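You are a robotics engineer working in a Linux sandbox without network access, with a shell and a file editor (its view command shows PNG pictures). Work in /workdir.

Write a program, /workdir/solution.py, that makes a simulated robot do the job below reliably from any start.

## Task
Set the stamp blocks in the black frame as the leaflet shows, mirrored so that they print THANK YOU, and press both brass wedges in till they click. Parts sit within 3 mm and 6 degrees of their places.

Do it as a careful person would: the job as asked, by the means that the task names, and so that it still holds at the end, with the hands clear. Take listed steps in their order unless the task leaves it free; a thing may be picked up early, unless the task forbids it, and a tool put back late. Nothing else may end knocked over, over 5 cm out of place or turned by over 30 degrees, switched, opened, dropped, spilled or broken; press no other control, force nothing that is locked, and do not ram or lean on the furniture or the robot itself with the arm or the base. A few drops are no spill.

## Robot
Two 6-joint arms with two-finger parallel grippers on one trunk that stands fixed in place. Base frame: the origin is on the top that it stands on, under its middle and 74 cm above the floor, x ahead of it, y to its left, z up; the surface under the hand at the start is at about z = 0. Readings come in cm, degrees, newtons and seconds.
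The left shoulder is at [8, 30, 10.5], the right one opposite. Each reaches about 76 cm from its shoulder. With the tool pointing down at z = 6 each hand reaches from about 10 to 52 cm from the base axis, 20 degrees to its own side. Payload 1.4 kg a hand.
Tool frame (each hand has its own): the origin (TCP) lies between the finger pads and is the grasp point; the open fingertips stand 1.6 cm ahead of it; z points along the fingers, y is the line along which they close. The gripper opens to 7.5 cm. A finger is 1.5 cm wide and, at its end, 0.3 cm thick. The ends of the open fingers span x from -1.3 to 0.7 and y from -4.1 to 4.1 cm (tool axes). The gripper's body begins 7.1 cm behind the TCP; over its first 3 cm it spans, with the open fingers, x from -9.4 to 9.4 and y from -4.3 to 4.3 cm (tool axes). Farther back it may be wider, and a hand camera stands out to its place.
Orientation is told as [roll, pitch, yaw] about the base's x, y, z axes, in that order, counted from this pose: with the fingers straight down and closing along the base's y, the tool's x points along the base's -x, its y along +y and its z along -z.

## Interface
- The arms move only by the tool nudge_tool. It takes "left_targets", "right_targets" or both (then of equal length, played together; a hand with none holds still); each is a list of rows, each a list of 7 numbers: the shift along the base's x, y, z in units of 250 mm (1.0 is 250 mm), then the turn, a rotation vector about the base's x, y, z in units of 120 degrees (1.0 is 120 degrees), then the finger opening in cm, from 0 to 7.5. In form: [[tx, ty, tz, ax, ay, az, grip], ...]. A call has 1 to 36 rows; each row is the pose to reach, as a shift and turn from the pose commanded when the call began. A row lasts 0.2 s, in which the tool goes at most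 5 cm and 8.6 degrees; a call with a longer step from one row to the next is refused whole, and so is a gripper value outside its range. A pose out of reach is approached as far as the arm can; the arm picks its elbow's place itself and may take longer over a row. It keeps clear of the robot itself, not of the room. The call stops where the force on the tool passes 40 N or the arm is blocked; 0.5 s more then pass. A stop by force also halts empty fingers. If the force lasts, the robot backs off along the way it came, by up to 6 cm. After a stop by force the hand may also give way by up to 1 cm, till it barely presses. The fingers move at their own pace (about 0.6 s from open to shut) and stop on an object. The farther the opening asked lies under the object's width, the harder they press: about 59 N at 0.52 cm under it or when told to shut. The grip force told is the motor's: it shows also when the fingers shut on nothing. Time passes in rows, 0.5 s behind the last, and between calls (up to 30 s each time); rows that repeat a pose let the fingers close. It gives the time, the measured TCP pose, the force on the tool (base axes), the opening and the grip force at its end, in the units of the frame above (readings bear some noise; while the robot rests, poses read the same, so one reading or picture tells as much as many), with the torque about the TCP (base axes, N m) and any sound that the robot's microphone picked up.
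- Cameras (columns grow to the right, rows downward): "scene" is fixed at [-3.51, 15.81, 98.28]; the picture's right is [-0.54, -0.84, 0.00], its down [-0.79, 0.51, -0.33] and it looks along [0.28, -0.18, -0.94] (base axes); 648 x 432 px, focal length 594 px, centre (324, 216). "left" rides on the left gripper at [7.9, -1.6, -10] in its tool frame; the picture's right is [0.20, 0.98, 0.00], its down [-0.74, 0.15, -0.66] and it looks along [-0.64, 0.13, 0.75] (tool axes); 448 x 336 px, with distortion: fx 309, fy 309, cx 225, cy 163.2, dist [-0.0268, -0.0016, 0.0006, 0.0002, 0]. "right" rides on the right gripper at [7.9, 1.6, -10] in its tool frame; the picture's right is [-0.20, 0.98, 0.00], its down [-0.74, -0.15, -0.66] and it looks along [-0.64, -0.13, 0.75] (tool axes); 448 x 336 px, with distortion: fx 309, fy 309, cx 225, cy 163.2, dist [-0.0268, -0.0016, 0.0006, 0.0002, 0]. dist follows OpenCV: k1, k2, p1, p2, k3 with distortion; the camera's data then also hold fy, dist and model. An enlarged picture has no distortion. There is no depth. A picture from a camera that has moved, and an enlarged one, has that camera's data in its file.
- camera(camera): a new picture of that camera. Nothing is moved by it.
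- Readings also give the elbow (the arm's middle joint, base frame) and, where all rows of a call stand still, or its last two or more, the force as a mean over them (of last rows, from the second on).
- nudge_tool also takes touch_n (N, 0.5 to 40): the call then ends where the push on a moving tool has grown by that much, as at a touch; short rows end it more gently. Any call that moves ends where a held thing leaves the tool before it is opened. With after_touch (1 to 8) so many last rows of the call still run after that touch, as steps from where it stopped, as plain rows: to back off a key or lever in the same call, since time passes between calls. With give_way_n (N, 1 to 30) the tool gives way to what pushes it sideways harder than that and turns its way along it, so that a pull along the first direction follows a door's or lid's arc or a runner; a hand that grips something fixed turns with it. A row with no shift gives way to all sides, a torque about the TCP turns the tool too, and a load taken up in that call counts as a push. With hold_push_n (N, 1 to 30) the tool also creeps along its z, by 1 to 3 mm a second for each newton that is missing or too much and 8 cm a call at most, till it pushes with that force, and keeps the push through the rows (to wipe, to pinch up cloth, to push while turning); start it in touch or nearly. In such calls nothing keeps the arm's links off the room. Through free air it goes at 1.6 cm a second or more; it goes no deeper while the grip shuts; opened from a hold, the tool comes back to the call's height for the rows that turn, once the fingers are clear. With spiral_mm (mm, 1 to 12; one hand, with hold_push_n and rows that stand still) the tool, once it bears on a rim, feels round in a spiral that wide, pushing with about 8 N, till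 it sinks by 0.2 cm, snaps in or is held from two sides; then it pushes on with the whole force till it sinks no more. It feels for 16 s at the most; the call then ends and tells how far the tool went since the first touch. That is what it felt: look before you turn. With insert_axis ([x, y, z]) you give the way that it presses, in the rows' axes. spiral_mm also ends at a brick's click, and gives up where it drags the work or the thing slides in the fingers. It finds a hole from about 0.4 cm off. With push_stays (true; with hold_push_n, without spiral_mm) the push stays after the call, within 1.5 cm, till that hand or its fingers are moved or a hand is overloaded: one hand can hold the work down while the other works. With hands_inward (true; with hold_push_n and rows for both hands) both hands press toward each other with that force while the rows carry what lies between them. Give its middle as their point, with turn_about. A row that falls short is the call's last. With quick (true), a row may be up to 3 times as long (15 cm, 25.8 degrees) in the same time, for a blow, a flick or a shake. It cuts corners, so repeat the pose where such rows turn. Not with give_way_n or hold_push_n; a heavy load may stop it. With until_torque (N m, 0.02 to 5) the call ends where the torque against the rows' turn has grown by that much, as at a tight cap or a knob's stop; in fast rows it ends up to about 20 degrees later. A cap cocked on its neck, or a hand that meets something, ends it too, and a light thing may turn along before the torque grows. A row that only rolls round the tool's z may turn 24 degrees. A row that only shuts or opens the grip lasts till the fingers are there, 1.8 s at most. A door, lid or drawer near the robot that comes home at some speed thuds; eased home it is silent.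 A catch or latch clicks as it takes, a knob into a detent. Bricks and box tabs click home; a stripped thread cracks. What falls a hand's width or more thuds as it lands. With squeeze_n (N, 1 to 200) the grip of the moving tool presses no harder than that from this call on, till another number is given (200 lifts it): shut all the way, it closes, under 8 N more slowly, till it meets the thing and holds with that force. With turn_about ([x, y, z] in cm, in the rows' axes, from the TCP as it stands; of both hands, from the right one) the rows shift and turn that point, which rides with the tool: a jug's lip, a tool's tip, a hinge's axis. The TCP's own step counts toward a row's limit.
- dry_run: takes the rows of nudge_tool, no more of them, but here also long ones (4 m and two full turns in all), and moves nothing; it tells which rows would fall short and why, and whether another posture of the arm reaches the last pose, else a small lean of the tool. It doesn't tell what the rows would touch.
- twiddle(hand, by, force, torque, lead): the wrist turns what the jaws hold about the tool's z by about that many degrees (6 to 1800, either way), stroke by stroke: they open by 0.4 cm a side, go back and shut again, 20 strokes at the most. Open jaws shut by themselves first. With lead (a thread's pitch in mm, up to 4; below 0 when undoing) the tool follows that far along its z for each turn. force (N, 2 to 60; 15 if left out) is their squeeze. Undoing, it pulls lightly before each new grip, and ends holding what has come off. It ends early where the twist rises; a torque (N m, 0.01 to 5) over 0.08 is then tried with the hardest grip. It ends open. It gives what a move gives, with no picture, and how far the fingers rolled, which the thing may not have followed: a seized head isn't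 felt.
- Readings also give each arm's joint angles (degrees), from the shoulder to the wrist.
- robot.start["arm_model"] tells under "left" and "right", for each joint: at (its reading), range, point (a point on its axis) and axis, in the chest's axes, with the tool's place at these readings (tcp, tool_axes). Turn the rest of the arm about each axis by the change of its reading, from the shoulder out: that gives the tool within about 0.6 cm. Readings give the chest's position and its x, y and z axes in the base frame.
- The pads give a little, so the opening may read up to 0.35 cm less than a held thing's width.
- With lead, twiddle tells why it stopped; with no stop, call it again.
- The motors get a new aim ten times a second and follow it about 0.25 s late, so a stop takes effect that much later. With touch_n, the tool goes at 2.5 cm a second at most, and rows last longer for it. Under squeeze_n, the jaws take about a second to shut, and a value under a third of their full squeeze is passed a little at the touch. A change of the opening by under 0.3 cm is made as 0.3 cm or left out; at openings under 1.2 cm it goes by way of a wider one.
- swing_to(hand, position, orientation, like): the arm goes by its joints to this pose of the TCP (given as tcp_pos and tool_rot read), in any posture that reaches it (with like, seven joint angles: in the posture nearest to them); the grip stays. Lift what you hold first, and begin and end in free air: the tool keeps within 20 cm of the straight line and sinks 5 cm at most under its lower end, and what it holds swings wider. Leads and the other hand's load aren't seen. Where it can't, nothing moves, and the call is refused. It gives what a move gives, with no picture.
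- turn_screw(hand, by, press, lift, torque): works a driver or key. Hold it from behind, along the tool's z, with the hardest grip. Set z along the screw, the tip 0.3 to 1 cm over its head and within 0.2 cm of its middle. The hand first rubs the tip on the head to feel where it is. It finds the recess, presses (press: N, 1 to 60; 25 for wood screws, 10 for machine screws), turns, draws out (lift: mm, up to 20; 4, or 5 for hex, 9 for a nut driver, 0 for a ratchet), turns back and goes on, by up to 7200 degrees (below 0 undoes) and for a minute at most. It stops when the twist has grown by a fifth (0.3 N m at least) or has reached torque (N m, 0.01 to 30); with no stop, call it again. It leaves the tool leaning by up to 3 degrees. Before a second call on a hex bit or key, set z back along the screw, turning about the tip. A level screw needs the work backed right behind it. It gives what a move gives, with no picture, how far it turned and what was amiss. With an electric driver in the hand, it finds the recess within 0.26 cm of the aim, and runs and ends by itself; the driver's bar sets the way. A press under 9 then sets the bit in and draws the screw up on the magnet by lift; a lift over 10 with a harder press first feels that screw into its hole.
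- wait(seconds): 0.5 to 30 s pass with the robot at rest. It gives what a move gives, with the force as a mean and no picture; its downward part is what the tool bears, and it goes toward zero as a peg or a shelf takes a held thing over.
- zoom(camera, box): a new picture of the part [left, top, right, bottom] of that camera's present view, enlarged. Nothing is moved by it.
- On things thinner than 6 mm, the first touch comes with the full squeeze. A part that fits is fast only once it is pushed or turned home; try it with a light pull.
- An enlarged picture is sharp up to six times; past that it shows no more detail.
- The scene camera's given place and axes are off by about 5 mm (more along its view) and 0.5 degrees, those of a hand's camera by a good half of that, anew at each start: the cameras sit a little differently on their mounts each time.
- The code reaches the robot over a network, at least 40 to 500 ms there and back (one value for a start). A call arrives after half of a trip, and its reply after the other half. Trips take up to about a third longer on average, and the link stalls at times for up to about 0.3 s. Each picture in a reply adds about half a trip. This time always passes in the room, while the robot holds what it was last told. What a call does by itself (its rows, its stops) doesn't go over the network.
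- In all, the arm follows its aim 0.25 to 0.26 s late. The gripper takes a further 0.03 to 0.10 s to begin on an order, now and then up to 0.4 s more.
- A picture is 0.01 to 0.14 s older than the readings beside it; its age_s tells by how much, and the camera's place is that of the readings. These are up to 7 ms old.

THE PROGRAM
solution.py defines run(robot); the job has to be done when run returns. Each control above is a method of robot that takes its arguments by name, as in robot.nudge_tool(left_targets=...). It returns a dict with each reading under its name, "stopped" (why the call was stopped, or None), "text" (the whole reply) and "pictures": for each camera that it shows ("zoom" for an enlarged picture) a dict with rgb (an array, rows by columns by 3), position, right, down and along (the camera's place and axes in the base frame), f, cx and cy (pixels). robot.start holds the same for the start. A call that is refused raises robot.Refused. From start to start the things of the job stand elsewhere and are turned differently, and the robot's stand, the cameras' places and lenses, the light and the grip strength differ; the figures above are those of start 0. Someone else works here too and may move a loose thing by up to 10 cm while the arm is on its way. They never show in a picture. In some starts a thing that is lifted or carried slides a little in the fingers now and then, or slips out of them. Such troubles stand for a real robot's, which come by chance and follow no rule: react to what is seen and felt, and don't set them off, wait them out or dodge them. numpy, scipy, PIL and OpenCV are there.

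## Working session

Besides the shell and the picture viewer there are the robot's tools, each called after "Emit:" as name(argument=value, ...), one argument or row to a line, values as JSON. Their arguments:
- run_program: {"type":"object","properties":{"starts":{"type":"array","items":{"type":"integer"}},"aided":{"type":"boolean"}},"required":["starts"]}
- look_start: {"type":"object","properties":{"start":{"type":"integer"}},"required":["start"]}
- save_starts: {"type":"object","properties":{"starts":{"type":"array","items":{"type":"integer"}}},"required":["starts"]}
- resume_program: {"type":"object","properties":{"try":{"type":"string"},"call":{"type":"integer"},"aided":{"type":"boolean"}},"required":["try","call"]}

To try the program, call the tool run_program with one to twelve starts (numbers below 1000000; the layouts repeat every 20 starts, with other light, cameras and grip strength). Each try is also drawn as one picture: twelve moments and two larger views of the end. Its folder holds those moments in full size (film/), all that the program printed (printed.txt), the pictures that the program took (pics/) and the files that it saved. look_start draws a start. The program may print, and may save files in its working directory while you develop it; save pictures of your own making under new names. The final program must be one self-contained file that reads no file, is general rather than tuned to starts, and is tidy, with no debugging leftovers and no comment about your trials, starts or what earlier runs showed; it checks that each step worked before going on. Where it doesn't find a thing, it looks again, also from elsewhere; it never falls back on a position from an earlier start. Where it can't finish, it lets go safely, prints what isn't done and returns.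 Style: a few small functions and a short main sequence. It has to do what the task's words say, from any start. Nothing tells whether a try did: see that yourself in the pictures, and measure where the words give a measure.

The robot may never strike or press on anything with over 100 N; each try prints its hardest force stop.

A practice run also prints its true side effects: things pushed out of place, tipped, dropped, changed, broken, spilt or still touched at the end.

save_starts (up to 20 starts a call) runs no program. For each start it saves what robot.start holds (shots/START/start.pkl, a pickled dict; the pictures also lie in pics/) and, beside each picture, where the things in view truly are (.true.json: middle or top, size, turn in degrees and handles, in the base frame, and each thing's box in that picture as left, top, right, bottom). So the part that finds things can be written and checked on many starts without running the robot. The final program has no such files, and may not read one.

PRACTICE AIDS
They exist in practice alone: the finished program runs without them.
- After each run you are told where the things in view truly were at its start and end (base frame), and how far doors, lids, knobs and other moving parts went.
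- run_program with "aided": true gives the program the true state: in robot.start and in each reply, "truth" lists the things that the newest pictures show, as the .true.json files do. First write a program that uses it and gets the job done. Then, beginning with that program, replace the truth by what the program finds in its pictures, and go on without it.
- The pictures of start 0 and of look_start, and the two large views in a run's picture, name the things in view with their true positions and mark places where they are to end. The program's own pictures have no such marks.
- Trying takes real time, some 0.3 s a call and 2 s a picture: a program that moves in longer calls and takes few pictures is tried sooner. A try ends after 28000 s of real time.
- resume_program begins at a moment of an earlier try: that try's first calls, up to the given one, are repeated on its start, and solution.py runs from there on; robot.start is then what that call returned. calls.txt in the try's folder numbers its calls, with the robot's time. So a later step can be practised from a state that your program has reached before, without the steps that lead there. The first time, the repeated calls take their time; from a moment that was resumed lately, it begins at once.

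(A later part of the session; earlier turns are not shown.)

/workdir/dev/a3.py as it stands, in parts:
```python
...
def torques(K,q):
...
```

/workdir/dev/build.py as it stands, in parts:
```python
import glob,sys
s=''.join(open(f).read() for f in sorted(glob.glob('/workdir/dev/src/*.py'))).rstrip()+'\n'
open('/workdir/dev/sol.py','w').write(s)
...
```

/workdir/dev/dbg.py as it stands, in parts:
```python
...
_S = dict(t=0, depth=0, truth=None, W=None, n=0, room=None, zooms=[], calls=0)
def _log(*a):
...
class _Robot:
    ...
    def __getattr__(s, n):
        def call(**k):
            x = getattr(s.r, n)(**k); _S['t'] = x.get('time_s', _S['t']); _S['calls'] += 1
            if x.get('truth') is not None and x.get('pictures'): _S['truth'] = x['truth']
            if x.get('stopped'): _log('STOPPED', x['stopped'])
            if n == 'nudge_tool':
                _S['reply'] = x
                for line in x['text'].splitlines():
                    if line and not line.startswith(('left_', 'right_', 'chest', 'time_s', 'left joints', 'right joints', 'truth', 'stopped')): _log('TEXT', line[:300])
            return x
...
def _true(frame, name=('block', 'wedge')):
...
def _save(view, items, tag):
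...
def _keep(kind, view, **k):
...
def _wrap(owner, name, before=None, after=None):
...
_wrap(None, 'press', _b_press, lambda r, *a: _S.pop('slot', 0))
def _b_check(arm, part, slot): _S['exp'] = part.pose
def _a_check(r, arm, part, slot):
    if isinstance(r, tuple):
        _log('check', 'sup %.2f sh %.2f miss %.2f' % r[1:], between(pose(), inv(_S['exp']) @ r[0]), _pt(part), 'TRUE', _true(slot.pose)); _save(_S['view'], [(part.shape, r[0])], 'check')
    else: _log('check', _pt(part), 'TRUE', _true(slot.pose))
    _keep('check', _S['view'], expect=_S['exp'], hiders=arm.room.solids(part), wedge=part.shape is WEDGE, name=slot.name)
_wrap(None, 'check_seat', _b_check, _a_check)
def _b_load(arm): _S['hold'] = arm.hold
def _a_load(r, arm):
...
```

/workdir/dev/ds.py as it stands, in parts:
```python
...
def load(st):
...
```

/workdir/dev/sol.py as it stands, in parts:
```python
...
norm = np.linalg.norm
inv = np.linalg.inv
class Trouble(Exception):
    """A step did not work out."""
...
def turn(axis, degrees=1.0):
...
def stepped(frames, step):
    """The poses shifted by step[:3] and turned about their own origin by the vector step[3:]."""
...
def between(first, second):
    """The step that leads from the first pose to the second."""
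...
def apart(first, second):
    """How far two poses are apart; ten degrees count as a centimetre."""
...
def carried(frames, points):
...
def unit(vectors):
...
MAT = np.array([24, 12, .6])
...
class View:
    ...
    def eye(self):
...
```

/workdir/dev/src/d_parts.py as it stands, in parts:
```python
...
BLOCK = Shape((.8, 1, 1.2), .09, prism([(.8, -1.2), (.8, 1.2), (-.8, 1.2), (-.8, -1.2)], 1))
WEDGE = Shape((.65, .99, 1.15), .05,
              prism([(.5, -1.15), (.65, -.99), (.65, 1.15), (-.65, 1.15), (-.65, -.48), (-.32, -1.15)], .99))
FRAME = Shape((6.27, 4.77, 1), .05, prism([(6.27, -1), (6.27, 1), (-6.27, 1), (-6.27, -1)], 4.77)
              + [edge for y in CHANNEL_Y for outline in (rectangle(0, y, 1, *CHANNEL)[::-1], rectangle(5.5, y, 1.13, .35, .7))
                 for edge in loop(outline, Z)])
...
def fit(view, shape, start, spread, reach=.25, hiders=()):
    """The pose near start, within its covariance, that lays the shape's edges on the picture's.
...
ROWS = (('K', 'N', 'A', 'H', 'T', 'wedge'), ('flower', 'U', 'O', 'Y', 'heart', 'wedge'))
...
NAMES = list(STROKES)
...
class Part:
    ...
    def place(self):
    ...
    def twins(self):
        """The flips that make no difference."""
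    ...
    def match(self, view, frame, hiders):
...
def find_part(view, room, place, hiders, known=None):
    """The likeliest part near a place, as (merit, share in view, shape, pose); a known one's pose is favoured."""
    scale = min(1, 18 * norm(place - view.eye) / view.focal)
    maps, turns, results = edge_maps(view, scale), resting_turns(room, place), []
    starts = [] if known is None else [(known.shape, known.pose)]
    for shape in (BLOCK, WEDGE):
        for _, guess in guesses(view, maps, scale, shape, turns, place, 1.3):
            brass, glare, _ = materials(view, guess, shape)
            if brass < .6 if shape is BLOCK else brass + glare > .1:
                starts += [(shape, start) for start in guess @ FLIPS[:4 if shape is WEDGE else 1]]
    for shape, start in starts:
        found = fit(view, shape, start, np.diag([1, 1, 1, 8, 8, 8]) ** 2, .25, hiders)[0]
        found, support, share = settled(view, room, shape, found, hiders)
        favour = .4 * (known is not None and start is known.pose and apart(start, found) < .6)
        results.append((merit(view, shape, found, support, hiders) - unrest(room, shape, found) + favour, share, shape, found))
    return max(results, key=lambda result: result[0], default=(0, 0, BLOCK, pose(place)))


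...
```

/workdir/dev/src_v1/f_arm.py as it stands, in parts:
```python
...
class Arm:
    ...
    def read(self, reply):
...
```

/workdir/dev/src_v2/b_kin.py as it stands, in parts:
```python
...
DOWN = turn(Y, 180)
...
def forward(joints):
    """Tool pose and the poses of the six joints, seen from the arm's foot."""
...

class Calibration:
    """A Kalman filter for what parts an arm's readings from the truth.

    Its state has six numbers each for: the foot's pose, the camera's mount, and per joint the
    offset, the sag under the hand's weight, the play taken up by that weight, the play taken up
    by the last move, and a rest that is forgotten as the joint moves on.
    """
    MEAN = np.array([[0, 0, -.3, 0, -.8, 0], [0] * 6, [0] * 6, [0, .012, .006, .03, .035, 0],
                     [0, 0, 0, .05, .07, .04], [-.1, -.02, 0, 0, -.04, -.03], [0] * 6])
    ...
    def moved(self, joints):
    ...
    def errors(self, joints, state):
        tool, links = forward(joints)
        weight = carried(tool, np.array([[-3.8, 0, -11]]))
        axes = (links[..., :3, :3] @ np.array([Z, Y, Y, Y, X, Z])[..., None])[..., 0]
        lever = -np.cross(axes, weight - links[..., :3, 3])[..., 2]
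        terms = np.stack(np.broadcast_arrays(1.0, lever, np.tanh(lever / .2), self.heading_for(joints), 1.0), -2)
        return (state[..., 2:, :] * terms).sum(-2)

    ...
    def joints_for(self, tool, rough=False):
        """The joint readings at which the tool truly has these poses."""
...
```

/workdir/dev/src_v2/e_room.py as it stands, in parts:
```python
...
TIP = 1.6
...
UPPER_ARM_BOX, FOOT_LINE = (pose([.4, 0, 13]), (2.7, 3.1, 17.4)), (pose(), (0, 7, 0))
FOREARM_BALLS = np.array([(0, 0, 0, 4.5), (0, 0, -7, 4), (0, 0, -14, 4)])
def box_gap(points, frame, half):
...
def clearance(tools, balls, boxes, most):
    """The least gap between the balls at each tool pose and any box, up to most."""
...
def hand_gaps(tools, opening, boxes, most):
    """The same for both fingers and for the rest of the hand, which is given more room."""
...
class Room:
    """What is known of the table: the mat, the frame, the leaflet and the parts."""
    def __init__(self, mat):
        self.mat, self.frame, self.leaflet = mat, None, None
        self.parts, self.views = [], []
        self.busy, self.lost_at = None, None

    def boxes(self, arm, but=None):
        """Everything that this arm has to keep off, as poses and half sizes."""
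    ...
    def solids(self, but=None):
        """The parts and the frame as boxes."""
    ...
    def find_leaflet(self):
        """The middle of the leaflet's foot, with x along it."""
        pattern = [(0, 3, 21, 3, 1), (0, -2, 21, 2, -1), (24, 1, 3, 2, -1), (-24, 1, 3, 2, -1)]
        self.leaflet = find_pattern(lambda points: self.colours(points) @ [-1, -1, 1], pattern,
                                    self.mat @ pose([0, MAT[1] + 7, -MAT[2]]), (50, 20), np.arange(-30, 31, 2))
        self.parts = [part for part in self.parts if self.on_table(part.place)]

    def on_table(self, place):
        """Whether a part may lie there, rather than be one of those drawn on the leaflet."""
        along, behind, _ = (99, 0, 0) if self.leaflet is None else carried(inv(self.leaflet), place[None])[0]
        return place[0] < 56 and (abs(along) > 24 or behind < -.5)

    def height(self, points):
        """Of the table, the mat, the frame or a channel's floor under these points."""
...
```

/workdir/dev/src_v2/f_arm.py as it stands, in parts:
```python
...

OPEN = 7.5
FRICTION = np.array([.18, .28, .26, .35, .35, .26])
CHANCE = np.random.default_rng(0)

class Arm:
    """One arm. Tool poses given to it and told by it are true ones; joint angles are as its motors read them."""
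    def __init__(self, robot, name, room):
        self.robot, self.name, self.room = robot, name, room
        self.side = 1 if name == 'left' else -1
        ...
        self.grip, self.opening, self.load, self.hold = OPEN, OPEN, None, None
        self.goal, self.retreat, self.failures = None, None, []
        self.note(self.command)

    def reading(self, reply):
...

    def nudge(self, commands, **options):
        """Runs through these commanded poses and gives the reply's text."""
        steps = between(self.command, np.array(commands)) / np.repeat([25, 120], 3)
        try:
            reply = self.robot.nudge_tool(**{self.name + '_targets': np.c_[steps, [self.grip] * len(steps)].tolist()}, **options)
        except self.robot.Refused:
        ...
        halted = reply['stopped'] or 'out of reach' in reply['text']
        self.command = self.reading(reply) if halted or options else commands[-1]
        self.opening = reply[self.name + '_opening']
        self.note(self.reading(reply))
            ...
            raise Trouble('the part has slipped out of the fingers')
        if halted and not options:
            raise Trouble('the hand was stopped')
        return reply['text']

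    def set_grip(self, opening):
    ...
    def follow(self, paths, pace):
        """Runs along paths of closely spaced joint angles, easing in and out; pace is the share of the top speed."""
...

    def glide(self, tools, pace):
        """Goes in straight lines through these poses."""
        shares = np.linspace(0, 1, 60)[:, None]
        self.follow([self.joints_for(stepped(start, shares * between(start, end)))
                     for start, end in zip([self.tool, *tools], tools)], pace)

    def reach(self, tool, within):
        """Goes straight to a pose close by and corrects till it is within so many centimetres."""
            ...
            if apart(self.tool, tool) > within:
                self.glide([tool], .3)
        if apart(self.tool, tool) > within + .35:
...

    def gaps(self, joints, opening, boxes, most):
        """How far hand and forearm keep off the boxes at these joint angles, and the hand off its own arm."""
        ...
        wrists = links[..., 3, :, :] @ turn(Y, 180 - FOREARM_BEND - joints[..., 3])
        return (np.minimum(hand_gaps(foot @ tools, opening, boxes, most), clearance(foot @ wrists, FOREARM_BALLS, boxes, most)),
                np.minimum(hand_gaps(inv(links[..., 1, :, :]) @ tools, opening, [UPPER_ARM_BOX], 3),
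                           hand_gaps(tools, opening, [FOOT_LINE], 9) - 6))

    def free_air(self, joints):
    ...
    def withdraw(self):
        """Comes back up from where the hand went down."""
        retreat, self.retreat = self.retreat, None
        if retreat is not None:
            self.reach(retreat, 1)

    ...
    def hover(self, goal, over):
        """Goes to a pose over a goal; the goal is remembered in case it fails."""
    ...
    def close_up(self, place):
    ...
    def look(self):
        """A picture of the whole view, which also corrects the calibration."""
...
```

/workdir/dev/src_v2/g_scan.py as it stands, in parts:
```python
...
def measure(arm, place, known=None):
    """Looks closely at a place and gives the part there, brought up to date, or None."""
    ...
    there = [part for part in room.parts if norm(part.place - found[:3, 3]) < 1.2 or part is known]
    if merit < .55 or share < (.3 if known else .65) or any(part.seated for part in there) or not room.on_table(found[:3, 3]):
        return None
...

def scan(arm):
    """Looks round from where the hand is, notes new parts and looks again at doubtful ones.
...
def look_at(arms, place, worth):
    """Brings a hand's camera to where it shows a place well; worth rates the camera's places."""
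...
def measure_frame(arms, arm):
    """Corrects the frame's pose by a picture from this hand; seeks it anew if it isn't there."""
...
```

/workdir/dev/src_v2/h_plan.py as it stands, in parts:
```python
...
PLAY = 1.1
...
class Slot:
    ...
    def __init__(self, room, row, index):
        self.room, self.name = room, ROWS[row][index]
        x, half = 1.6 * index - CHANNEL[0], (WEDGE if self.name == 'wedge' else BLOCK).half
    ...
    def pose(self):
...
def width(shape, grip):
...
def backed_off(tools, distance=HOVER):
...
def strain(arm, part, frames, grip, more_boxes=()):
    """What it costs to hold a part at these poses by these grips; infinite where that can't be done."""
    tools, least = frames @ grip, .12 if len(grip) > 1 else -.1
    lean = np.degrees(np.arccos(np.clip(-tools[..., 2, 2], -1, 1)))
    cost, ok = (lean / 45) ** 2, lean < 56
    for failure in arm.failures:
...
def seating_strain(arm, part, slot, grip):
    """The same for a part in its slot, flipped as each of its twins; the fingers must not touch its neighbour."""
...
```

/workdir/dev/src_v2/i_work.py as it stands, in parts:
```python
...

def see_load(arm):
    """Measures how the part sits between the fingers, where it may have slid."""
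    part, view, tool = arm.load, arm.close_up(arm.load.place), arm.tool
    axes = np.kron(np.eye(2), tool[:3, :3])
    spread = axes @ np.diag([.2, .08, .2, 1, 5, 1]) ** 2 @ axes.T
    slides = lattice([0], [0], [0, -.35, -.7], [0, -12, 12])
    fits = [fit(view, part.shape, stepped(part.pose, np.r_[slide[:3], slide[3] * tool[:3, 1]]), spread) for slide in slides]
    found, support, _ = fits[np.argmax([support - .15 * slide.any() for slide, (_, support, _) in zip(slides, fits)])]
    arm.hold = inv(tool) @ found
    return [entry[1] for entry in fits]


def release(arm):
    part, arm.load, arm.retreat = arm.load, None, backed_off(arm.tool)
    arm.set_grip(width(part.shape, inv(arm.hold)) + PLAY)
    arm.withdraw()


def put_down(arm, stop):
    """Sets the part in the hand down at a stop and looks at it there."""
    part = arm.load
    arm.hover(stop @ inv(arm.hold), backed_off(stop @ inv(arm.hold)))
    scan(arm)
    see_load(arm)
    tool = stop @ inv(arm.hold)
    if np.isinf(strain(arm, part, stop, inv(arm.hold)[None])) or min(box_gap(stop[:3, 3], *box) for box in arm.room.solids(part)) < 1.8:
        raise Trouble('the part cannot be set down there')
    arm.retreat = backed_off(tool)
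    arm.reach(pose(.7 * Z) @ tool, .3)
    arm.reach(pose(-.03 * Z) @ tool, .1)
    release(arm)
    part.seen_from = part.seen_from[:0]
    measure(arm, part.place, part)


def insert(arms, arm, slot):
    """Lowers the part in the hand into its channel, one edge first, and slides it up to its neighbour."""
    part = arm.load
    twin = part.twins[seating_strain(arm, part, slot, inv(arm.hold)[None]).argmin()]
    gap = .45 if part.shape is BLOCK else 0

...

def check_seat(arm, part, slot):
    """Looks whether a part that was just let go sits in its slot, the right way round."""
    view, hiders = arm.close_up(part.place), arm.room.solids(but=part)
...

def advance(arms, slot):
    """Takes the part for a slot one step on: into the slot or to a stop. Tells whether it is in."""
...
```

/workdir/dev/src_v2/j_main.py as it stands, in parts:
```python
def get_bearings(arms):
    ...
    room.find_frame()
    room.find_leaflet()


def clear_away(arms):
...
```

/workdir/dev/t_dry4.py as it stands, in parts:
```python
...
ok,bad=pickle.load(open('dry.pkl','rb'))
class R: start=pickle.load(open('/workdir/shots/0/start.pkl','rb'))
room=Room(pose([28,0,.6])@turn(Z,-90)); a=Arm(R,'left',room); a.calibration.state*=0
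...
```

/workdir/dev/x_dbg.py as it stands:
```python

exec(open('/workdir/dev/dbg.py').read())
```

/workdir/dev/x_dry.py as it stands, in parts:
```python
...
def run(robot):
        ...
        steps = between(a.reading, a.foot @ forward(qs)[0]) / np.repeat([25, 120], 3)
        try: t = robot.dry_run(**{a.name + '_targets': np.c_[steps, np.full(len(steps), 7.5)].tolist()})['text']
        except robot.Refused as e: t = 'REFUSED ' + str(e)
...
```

```bash
cd /workdir/dev; python3 - <<'E'
def sub(name,*pairs):
    p='/workdir/dev/src/'+name; s=open(p).read()
    for a,b in pairs:
        assert s.count(a)==1,(name,a,s.count(a)); s=s.replace(a,b)
    open(p,'w').write(s)
sub('b_kin.py',
('''class Calibration:''','''def torques(joints, point, force):
    """What a force at a point of the tool does to each joint, in N cm."""
    tool, links = forward(joints)
    axes = (links[..., :3, :3] @ np.array([Z, Y, Y, Y, X, Z])[..., None])[..., 0]
    return (np.cross(axes, carried(tool, point[None]) - links[..., :3, 3]) * force[..., None, :]).sum(-1)


class Calibration:'''),
('''        tool, links = forward(joints)
        weight = carried(tool, np.array([[-3.8, 0, -11]]))
        axes = (links[..., :3, :3] @ np.array([Z, Y, Y, Y, X, Z])[..., None])[..., 0]
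        lever = -np.cross(axes, weight - links[..., :3, 3])[..., 2]
''','''        lever = torques(joints, np.array([-3.8, 0, -11]), -Z)
'''))
sub('d_parts.py',
("favour = .4 * (known is not None and start is known.pose and apart(start, found) < .6)",
 "favour = 0 if known is None else .4 * (shape is known.shape) + .3 * (start is known.pose and apart(start, found) < .6)"),
)
sub('e_room.py',
("self.busy, self.lost_at = None, None","self.busy, self.lost_at, self.clicks = None, None, 0"),
('''        self.parts = [part for part in self.parts if self.on_table(part.place)]

    def on_table(self, place):
        """Whether a part may lie there, rather than be one of those drawn on the leaflet."""
''','''
    def on_table(self, place):
        """Whether a part may lie there, rather than be one of those drawn on the leaflet."""
'''))
sub('f_arm.py',
("CHANCE =","STIFFNESS = np.array([140, 140, 140, 17.5, 17.5, 17.5])  # N cm a degree\nCHANCE ="),
("self.goal, self.retreat, self.failures = None, None, []","self.goal, self.retreat, self.failures, self.push = None, None, [], 0 * Z"),
('''    def nudge(self, commands, **options):
        """Runs through these commanded poses and gives the reply's text."""''','''    def nudge(self, commands):
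        """Runs through these commanded poses."""'''),
(".tolist()}, **options)",".tolist()})"),
('''        self.command = self.reading(reply) if halted or options else commands[-1]
''','''        self.command, self.push = (self.reading(reply), 0 * Z) if halted else (commands[-1], self.push)
        self.room.clicks += reply['text'].count('snap') - reply['text'].count('pop')
'''),
('''        if halted and not options:
            raise Trouble('the hand was stopped')
        return reply['text']
''','''        if halted:
            raise Trouble('the hand was stopped')
'''),
('''    def glide(self, tools, pace):
        """Goes in straight lines through these poses."""
        shares = np.linspace(0, 1, 60)[:, None]
        self.follow([self.joints_for(stepped(start, shares * between(start, end)))
                     for start, end in zip([self.tool, *tools], tools)], pace)
''','''    def glide(self, tools, pushes, pace=.3):
        """Goes in straight lines through these poses, pushing at each with a force in newtons."""
        shares, point, paths = np.linspace(0, 1, 60)[:, None], self.hold[:3, 3] if self.load else TIP * Z, []
        for start, end, before, push in zip([self.tool, *tools], tools, [self.push, *pushes], pushes):
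            joints = self.joints_for(stepped(start, shares * between(start, end)))
            paths.append(joints + torques(joints, point, before + shares * (push - before)) / STIFFNESS)
        self.push = pushes[-1]
        self.follow(paths, pace)

    def let_up(self):
        """Ends a push without leaving the spot."""
        if self.push.any():
            self.glide([self.tool], [0 * Z], .5)
'''),
("self.glide([tool], .3)","self.glide([tool], [0 * Z])"),
('''        return (np.minimum(hand_gaps(foot @ tools, opening, boxes, most), clearance(foot @ wrists, FOREARM_BALLS, boxes, most)),
                np.minimum(hand_gaps(inv(links[..., 1, :, :]) @ tools, opening, [UPPER_ARM_BOX], 3),
                           hand_gaps(tools, opening, [FOOT_LINE], 9) - 6))
''','''        own = [hand_gaps(inv(links[..., 1, :, :]) @ tools, opening, [UPPER_ARM_BOX], 3),
               hand_gaps(tools, opening, [FOOT_LINE], 9) - 6, (INWARD_SWING + self.side * joints[..., 0]) / 3]
        return np.minimum(hand_gaps(foot @ tools, opening, boxes, most), clearance(foot @ wrists, FOREARM_BALLS, boxes, most)), np.min(own, 0)
'''),
("OPEN = 7.5\n","OPEN = 7.5\nINWARD_SWING = 81\n"),
('''        retreat, self.retreat = self.retreat, None
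''','''        retreat, self.retreat = self.retreat, None
        self.let_up()
'''),
)
sub('h_plan.py',
("tools, least = frames @ grip, .12 if len(grip) > 1 else -.1","tools, (least, steepest) = frames @ grip, (.12, 56) if len(grip) > 1 else (-.1, 62)"),
("lean < 56","lean < steepest"))
sub('j_main.py',
('''    room.find_leaflet()
''','''    room.find_leaflet()
    room.parts = [part for part in room.parts if room.on_table(part.place) and box_gap(part.place, room.frame, FRAME.half) > 0]
'''))
sub('g_scan.py',
('''    if merit < .55 or share''','''    least = 1.2 if not known and room.height(found[None, :3, 3])[0] > MAT[2] else .55
    if merit < least or share'''))
p='/workdir/dev/src/i_work.py'; s=open(p).read()
a=s.index('def see_load('); b=s.index('def advance(')
s=s[:a]+'''def see_load(arm):
    """Measures how the part sits between the fingers, where it may have slid."""
    part, view, tool = arm.load, arm.close_up(arm.load.place), arm.tool
    view.free[:] = 1
    axes = np.kron(np.eye(2), tool[:3, :3])
    spread = axes @ np.diag([.12, .15, .2, 1, 1, 1]) ** 2 @ axes.T
    near_finger = pose([-2, np.sign(arm.mount[1, 3]) * (arm.opening / 2 + .95), -2.5])
    fits = [fit(view, part.shape, start @ arm.hold, spread, .25, [(start @ near_finger, (2.7, 1.1, 4.1))])
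            for start in tool @ pose(np.outer([-.15, 0, .15], Y))]
    arm.hold = inv(tool) @ max(fits, key=lambda entry: entry[1])[0]
    return [entry[1] for entry in fits]


def release(arm):
    arm.let_up()
    part, arm.load, arm.retreat = arm.load, None, backed_off(arm.tool)
    arm.set_grip(width(part.shape, inv(arm.hold)) + PLAY)
    arm.withdraw()


def put_down(arm, stop):
    """Sets the part in the hand down at a stop and looks at it there."""
    part = arm.load
    arm.hover(stop @ inv(arm.hold), backed_off(stop @ inv(arm.hold)))
    scan(arm)
    see_load(arm)
    tool = stop @ inv(arm.hold)
    if np.isinf(strain(arm, part, stop, inv(arm.hold)[None])) or min(box_gap(stop[:3, 3], *box) for box in arm.room.solids(part)) < 1.8:
        raise Trouble('the part cannot be set down there')
    arm.retreat = backed_off(tool)
    arm.reach(pose(.7 * Z) @ tool, .3)
    arm.glide([pose(-.1 * Z) @ tool], [-Z], .15)
    release(arm)
    part.seen_from = part.seen_from[:0]
    measure(arm, part.place, part)


WAYS_IN = {  # along, across, up, roll; the push along, across, up
    BLOCK: np.array([(.45, .25, .8, 8, 0, 0, -1.5), (.45, -.25, .8, 8, 0, -2, -1.5), (.45, -.2, .1, 8, 0, -.5, -3), (.45, 0, 0, 0, 0, 0, -1)]),
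    WEDGE: np.array([(0, .25, 1.4, 8, -1, 0, 0), (0, .25, .8, 8, -1, 0, -1.5), (0, -.25, .8, 8, -1, -2, -1.5),
                     (0, -.2, .25, 8, -.5, -.5, -4), (0, 0, .15, 0, 0, 0, -3)])}


def sink(arm, slot, tool, way):
    """Lands one edge of the part in the channel, slides that edge to the wall and lets the part sink along it."""
    arm.reach(tool(.45, *way[0, 1:2], 3, way[0, 3]), .4)
    arm.reach(tool(.45, *way[0, 1:2], 1.6, way[0, 3]), .2)
    arm.glide([tool(*row) for row in way[:, :4]], way[:, 4:] @ slot.pose[:3, :3].T, .2)
    return arm.load.place[2] - slot.pose[2, 3] < .55


def insert(arms, arm, slot):
    """Sets the part in the hand into its channel and slides it up to its neighbour."""
    part = arm.load
    twin = part.twins[seating_strain(arm, part, slot, inv(arm.hold)[None]).argmin()]

    def tool(along, across, up, roll=0):
        return slot.pose @ pose([along, across, up]) @ turn(X, roll) @ twin @ inv(arm.hold)

    arm.hover(tool(0, 0, 0), tool(.45, 0, 3.8))
    measure_frame(arms, arm)
    see_load(arm)
    if np.isinf(seating_strain(arm, part, slot, inv(arm.hold)[None]).min()):
        raise Trouble('the part has slid in the fingers')
    arm.retreat = tool(.45, 0, 3.8)
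    if not sink(arm, slot, tool, WAYS_IN[part.shape]):
        raise Trouble('the part did not go into the channel')
    if part.shape is BLOCK:
        arm.glide([tool(-.1, 0, .05)], [-1.5 * slot.pose[:3, 0]], .2)
    release(arm)
    part.pose = slot.pose @ twin


def sits(arm, part, slot):
    """Looks whether a part stands in its slot and shows the right sign the right way round."""
    view, hiders, sights = arm.close_up(part.place), arm.room.solids(but=part), []
    for shift in (0, .3, .6, .9):
        found, support, _ = fit(view, part.shape, pose(shift * slot.pose[:3, 0]) @ part.pose, np.diag([.12, .12, .05, 1.5, 1.5, 1.5]) ** 2, .2, hiders)
        sign = part.match(view, found, hiders)[NAMES.index(slot.name)] if part.shape is BLOCK else 0
        sights.append((support + .45 * sign - .2 * shift, norm(found[:3, 3] - part.place)))
    sits.last = max(sights)
    return max(sights)[0] > .15 and max(sights)[1] < .42


def check_seat(arms, arm, part, slot):
    """Counts a part as seated if it looks so from where the hand is, or else from above."""
    if not sits(arm, part, slot):
        arm = look_at(arms, part.place, lambda eyes: unit(eyes - part.place)[:, 2].clip(0, .85) ** 2)
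        arm.look()
        if not sits(arm, part, slot):
            measure(arm, part.place, part)
            raise Trouble('the part does not sit in its slot')
    part.seated = True


def press(arms, slot):
    """Pushes a wedge down with the shut fingertips, harder each time, till it clicks."""
    room = arms[0].room
    wedge = min(room.parts, key=lambda part: norm(part.place - slot.pose[:3, 3]))
    tips = pose([.1, 0, WEDGE.half[2]]) @ turn(Z, np.arange(0, 360, 90)) @ DOWN @ pose([-.07, 0, -TIP])
    costs = np.array([strain(arm, wedge, pose(Z) @ slot.pose, tips) + .3 * (arm is not room.busy) for arm in arms])
    side, best = np.unravel_index(costs.argmin(), costs.shape)
    arm = arms[side]

    def tool(up):
        return pose(up * Z) @ slot.pose @ tips[best]

    arm.hover(tool(1), tool(3))
    measure_frame(arms, arm)
    arm.retreat = tool(3)
    arm.set_grip(0)
    arm.reach(tool(.7), .15)
    arm.glide([tool(.1)], [-2 * Z], .2)
    for force in (15, 21, 27, 33, 39):
        if room.clicks <= slot.row:
            arm.glide([pose(-.1 * Z) @ arm.tool], [-force * Z])
    arm.withdraw()
    if room.clicks <= slot.row:
        raise Trouble('it did not click')


'''+s[b:]
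s=s.replace("    check_seat(arm, part, slot)\n    return True","    check_seat(arms, arm, part, slot)\n    return True")
open(p,'w').write(s)
sub('h_plan.py',("self.room, self.name = room, ROWS[row][index]","self.room, self.row, self.name = room, row, ROWS[row][index]"))

# logging
p='/workdir/dev/dbg.py'; s=open(p).read()
a=s.index('def _b_check'); b=s.index('def _b_load')
s=s[:a]+'''def _a_check(r, arm, part, slot):
    _log('check', r, np.array(_sits0.last), slot.name, 'TRUE', _true(slot.pose)); _save(_S['view'], [(part.shape, part.pose)], 'check')
    _keep('check', _S['view'], expect=part.pose, hiders=arm.room.solids(part), wedge=part.shape is WEDGE, name=slot.name)
_wrap(None, 'sits', None, _a_check); _sits0 = sits
'''+s[b:]
s=s.replace("'truth', 'stopped')","'truth', 'stopped', 'stops so far')")
open(p,'w').write(s)
E
cat > x_sink.py <<'E'

exec(open('/workdir/dev/dbg.py').read())
_sink = sink; _rng = np.random.default_rng()
def sink(arm, slot, tool, way):
    wedge = arm.load.shape is WEDGE
    for k in range(3 if wedge else 1):
        roll, fy, fz, off, fx = _rng.choice([4, 8, 8, 11]), _rng.choice([.5, 1, 1.5]), _rng.choice([.5, 1, 1.5]), _rng.choice([-.15, 0, .15]), _rng.choice([.5, 1, 2])
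        w = way * [1, 1, 1, roll / 8, fx, fy, fz] + [0, off, 0, 0, 0, 0, 0]; w[-1, 1] = 0
        ok = _sink(arm, slot, tool, w); z = arm.load.place[2] - slot.pose[2, 3]
        keep = arm.retreat; arm.let_up(); arm.reach(tool(0.2 if wedge else .45, 0, 2), .5); arm.withdraw(); arm.retreat = keep
        before = arm.room.frame; measure_frame(None, arm); moved = between(before, arm.room.frame); see_load(arm)
        _log('TRIAL', int(wedge), arm.name, roll, fy, fz, off, fx, int(ok), '%.2f %.2f %.2f' % (z, norm(moved[:2]), moved[5]))
    ok = _sink(arm, slot, tool, way); _log('TRIAL', int(wedge), arm.name, 8, 1, 1, 0, 1, int(ok), '%.2f 0 0' % (arm.load.place[2] - slot.pose[2, 3]))
    return ok
E
cd ..; python3 dev/build.py dev/x_sink.py; cd dev; python3 - <<'E'
from ds import *
class R:
    start=pickle.load(open('/workdir/shots/0/start.pkl','rb'))
    class Refused(Exception): pass
    def nudge_tool(s,**k):
        t=np.array(k['left_targets']); print(len(t),'max step',np.abs(np.diff(t[:,:3],axis=0)*25).max(initial=0),'last',t[-1,:6]*np.repeat([25,120],3)); return dict(s.start,stopped=None,text='')
room=Room(pose([28,0,.6])@turn(Z,-90)); a=Arm(R(),'left',room)
a.glide([a.tool],[-20*Z]); a.let_up(); a.glide([a.tool],[-2*X]); a.let_up(); a.glide([a.tool],[-2*Y]); print(a.gaps(a.joints[None],7.5,room.boxes(a),3))
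E
```

```text
7 max step 1.0415475645229149 last [ 0.91  0.21 -4.36  0.54  2.23 -0.09]
5 max step 2.031430808336392 last [-0.95 -0.19  4.64 -0.85 -2.42  0.1 ]
4 max step 0.7785110981235874 last [-1.56  0.02 -0.05 -0.01  3.85  0.02]
3 max step 1.2919669976891868 last [ 1.86  0.02 -0.03  0.03 -4.5   0.01]
3 max step 0.45713432910641677 last [-0.01 -1.2   0.02 -2.13  0.03  0.09]
(array([2.22]), array([3.]))
```

```bash
cd /workdir && wc -l dev/src/*.py && ls runs | tail -30
```

```text
   64 dev/src/a_head.py
  122 dev/src/b_kin.py
  171 dev/src/c_view.py
  338 dev/src/d_parts.py
  111 dev/src/e_room.py
  239 dev/src/f_arm.py
  104 dev/src/g_scan.py
  128 dev/src/h_plan.py
  205 dev/src/i_work.py
   39 dev/src/j_main.py
 1521 total
010_start17
010_start18
010_start19
010_start6
011_start0
012_start0
012_start1
012_start7
013_start0
013_start13
013_start17
013_start3
013_start8
014_start0
014_start13
015_start0
015_start1
015_start10
015_start11
015_start12
015_start3
015_start4
015_start5
015_start6
015_start7
015_start8
015_start9
016_start0
016_start4
016_start9
```

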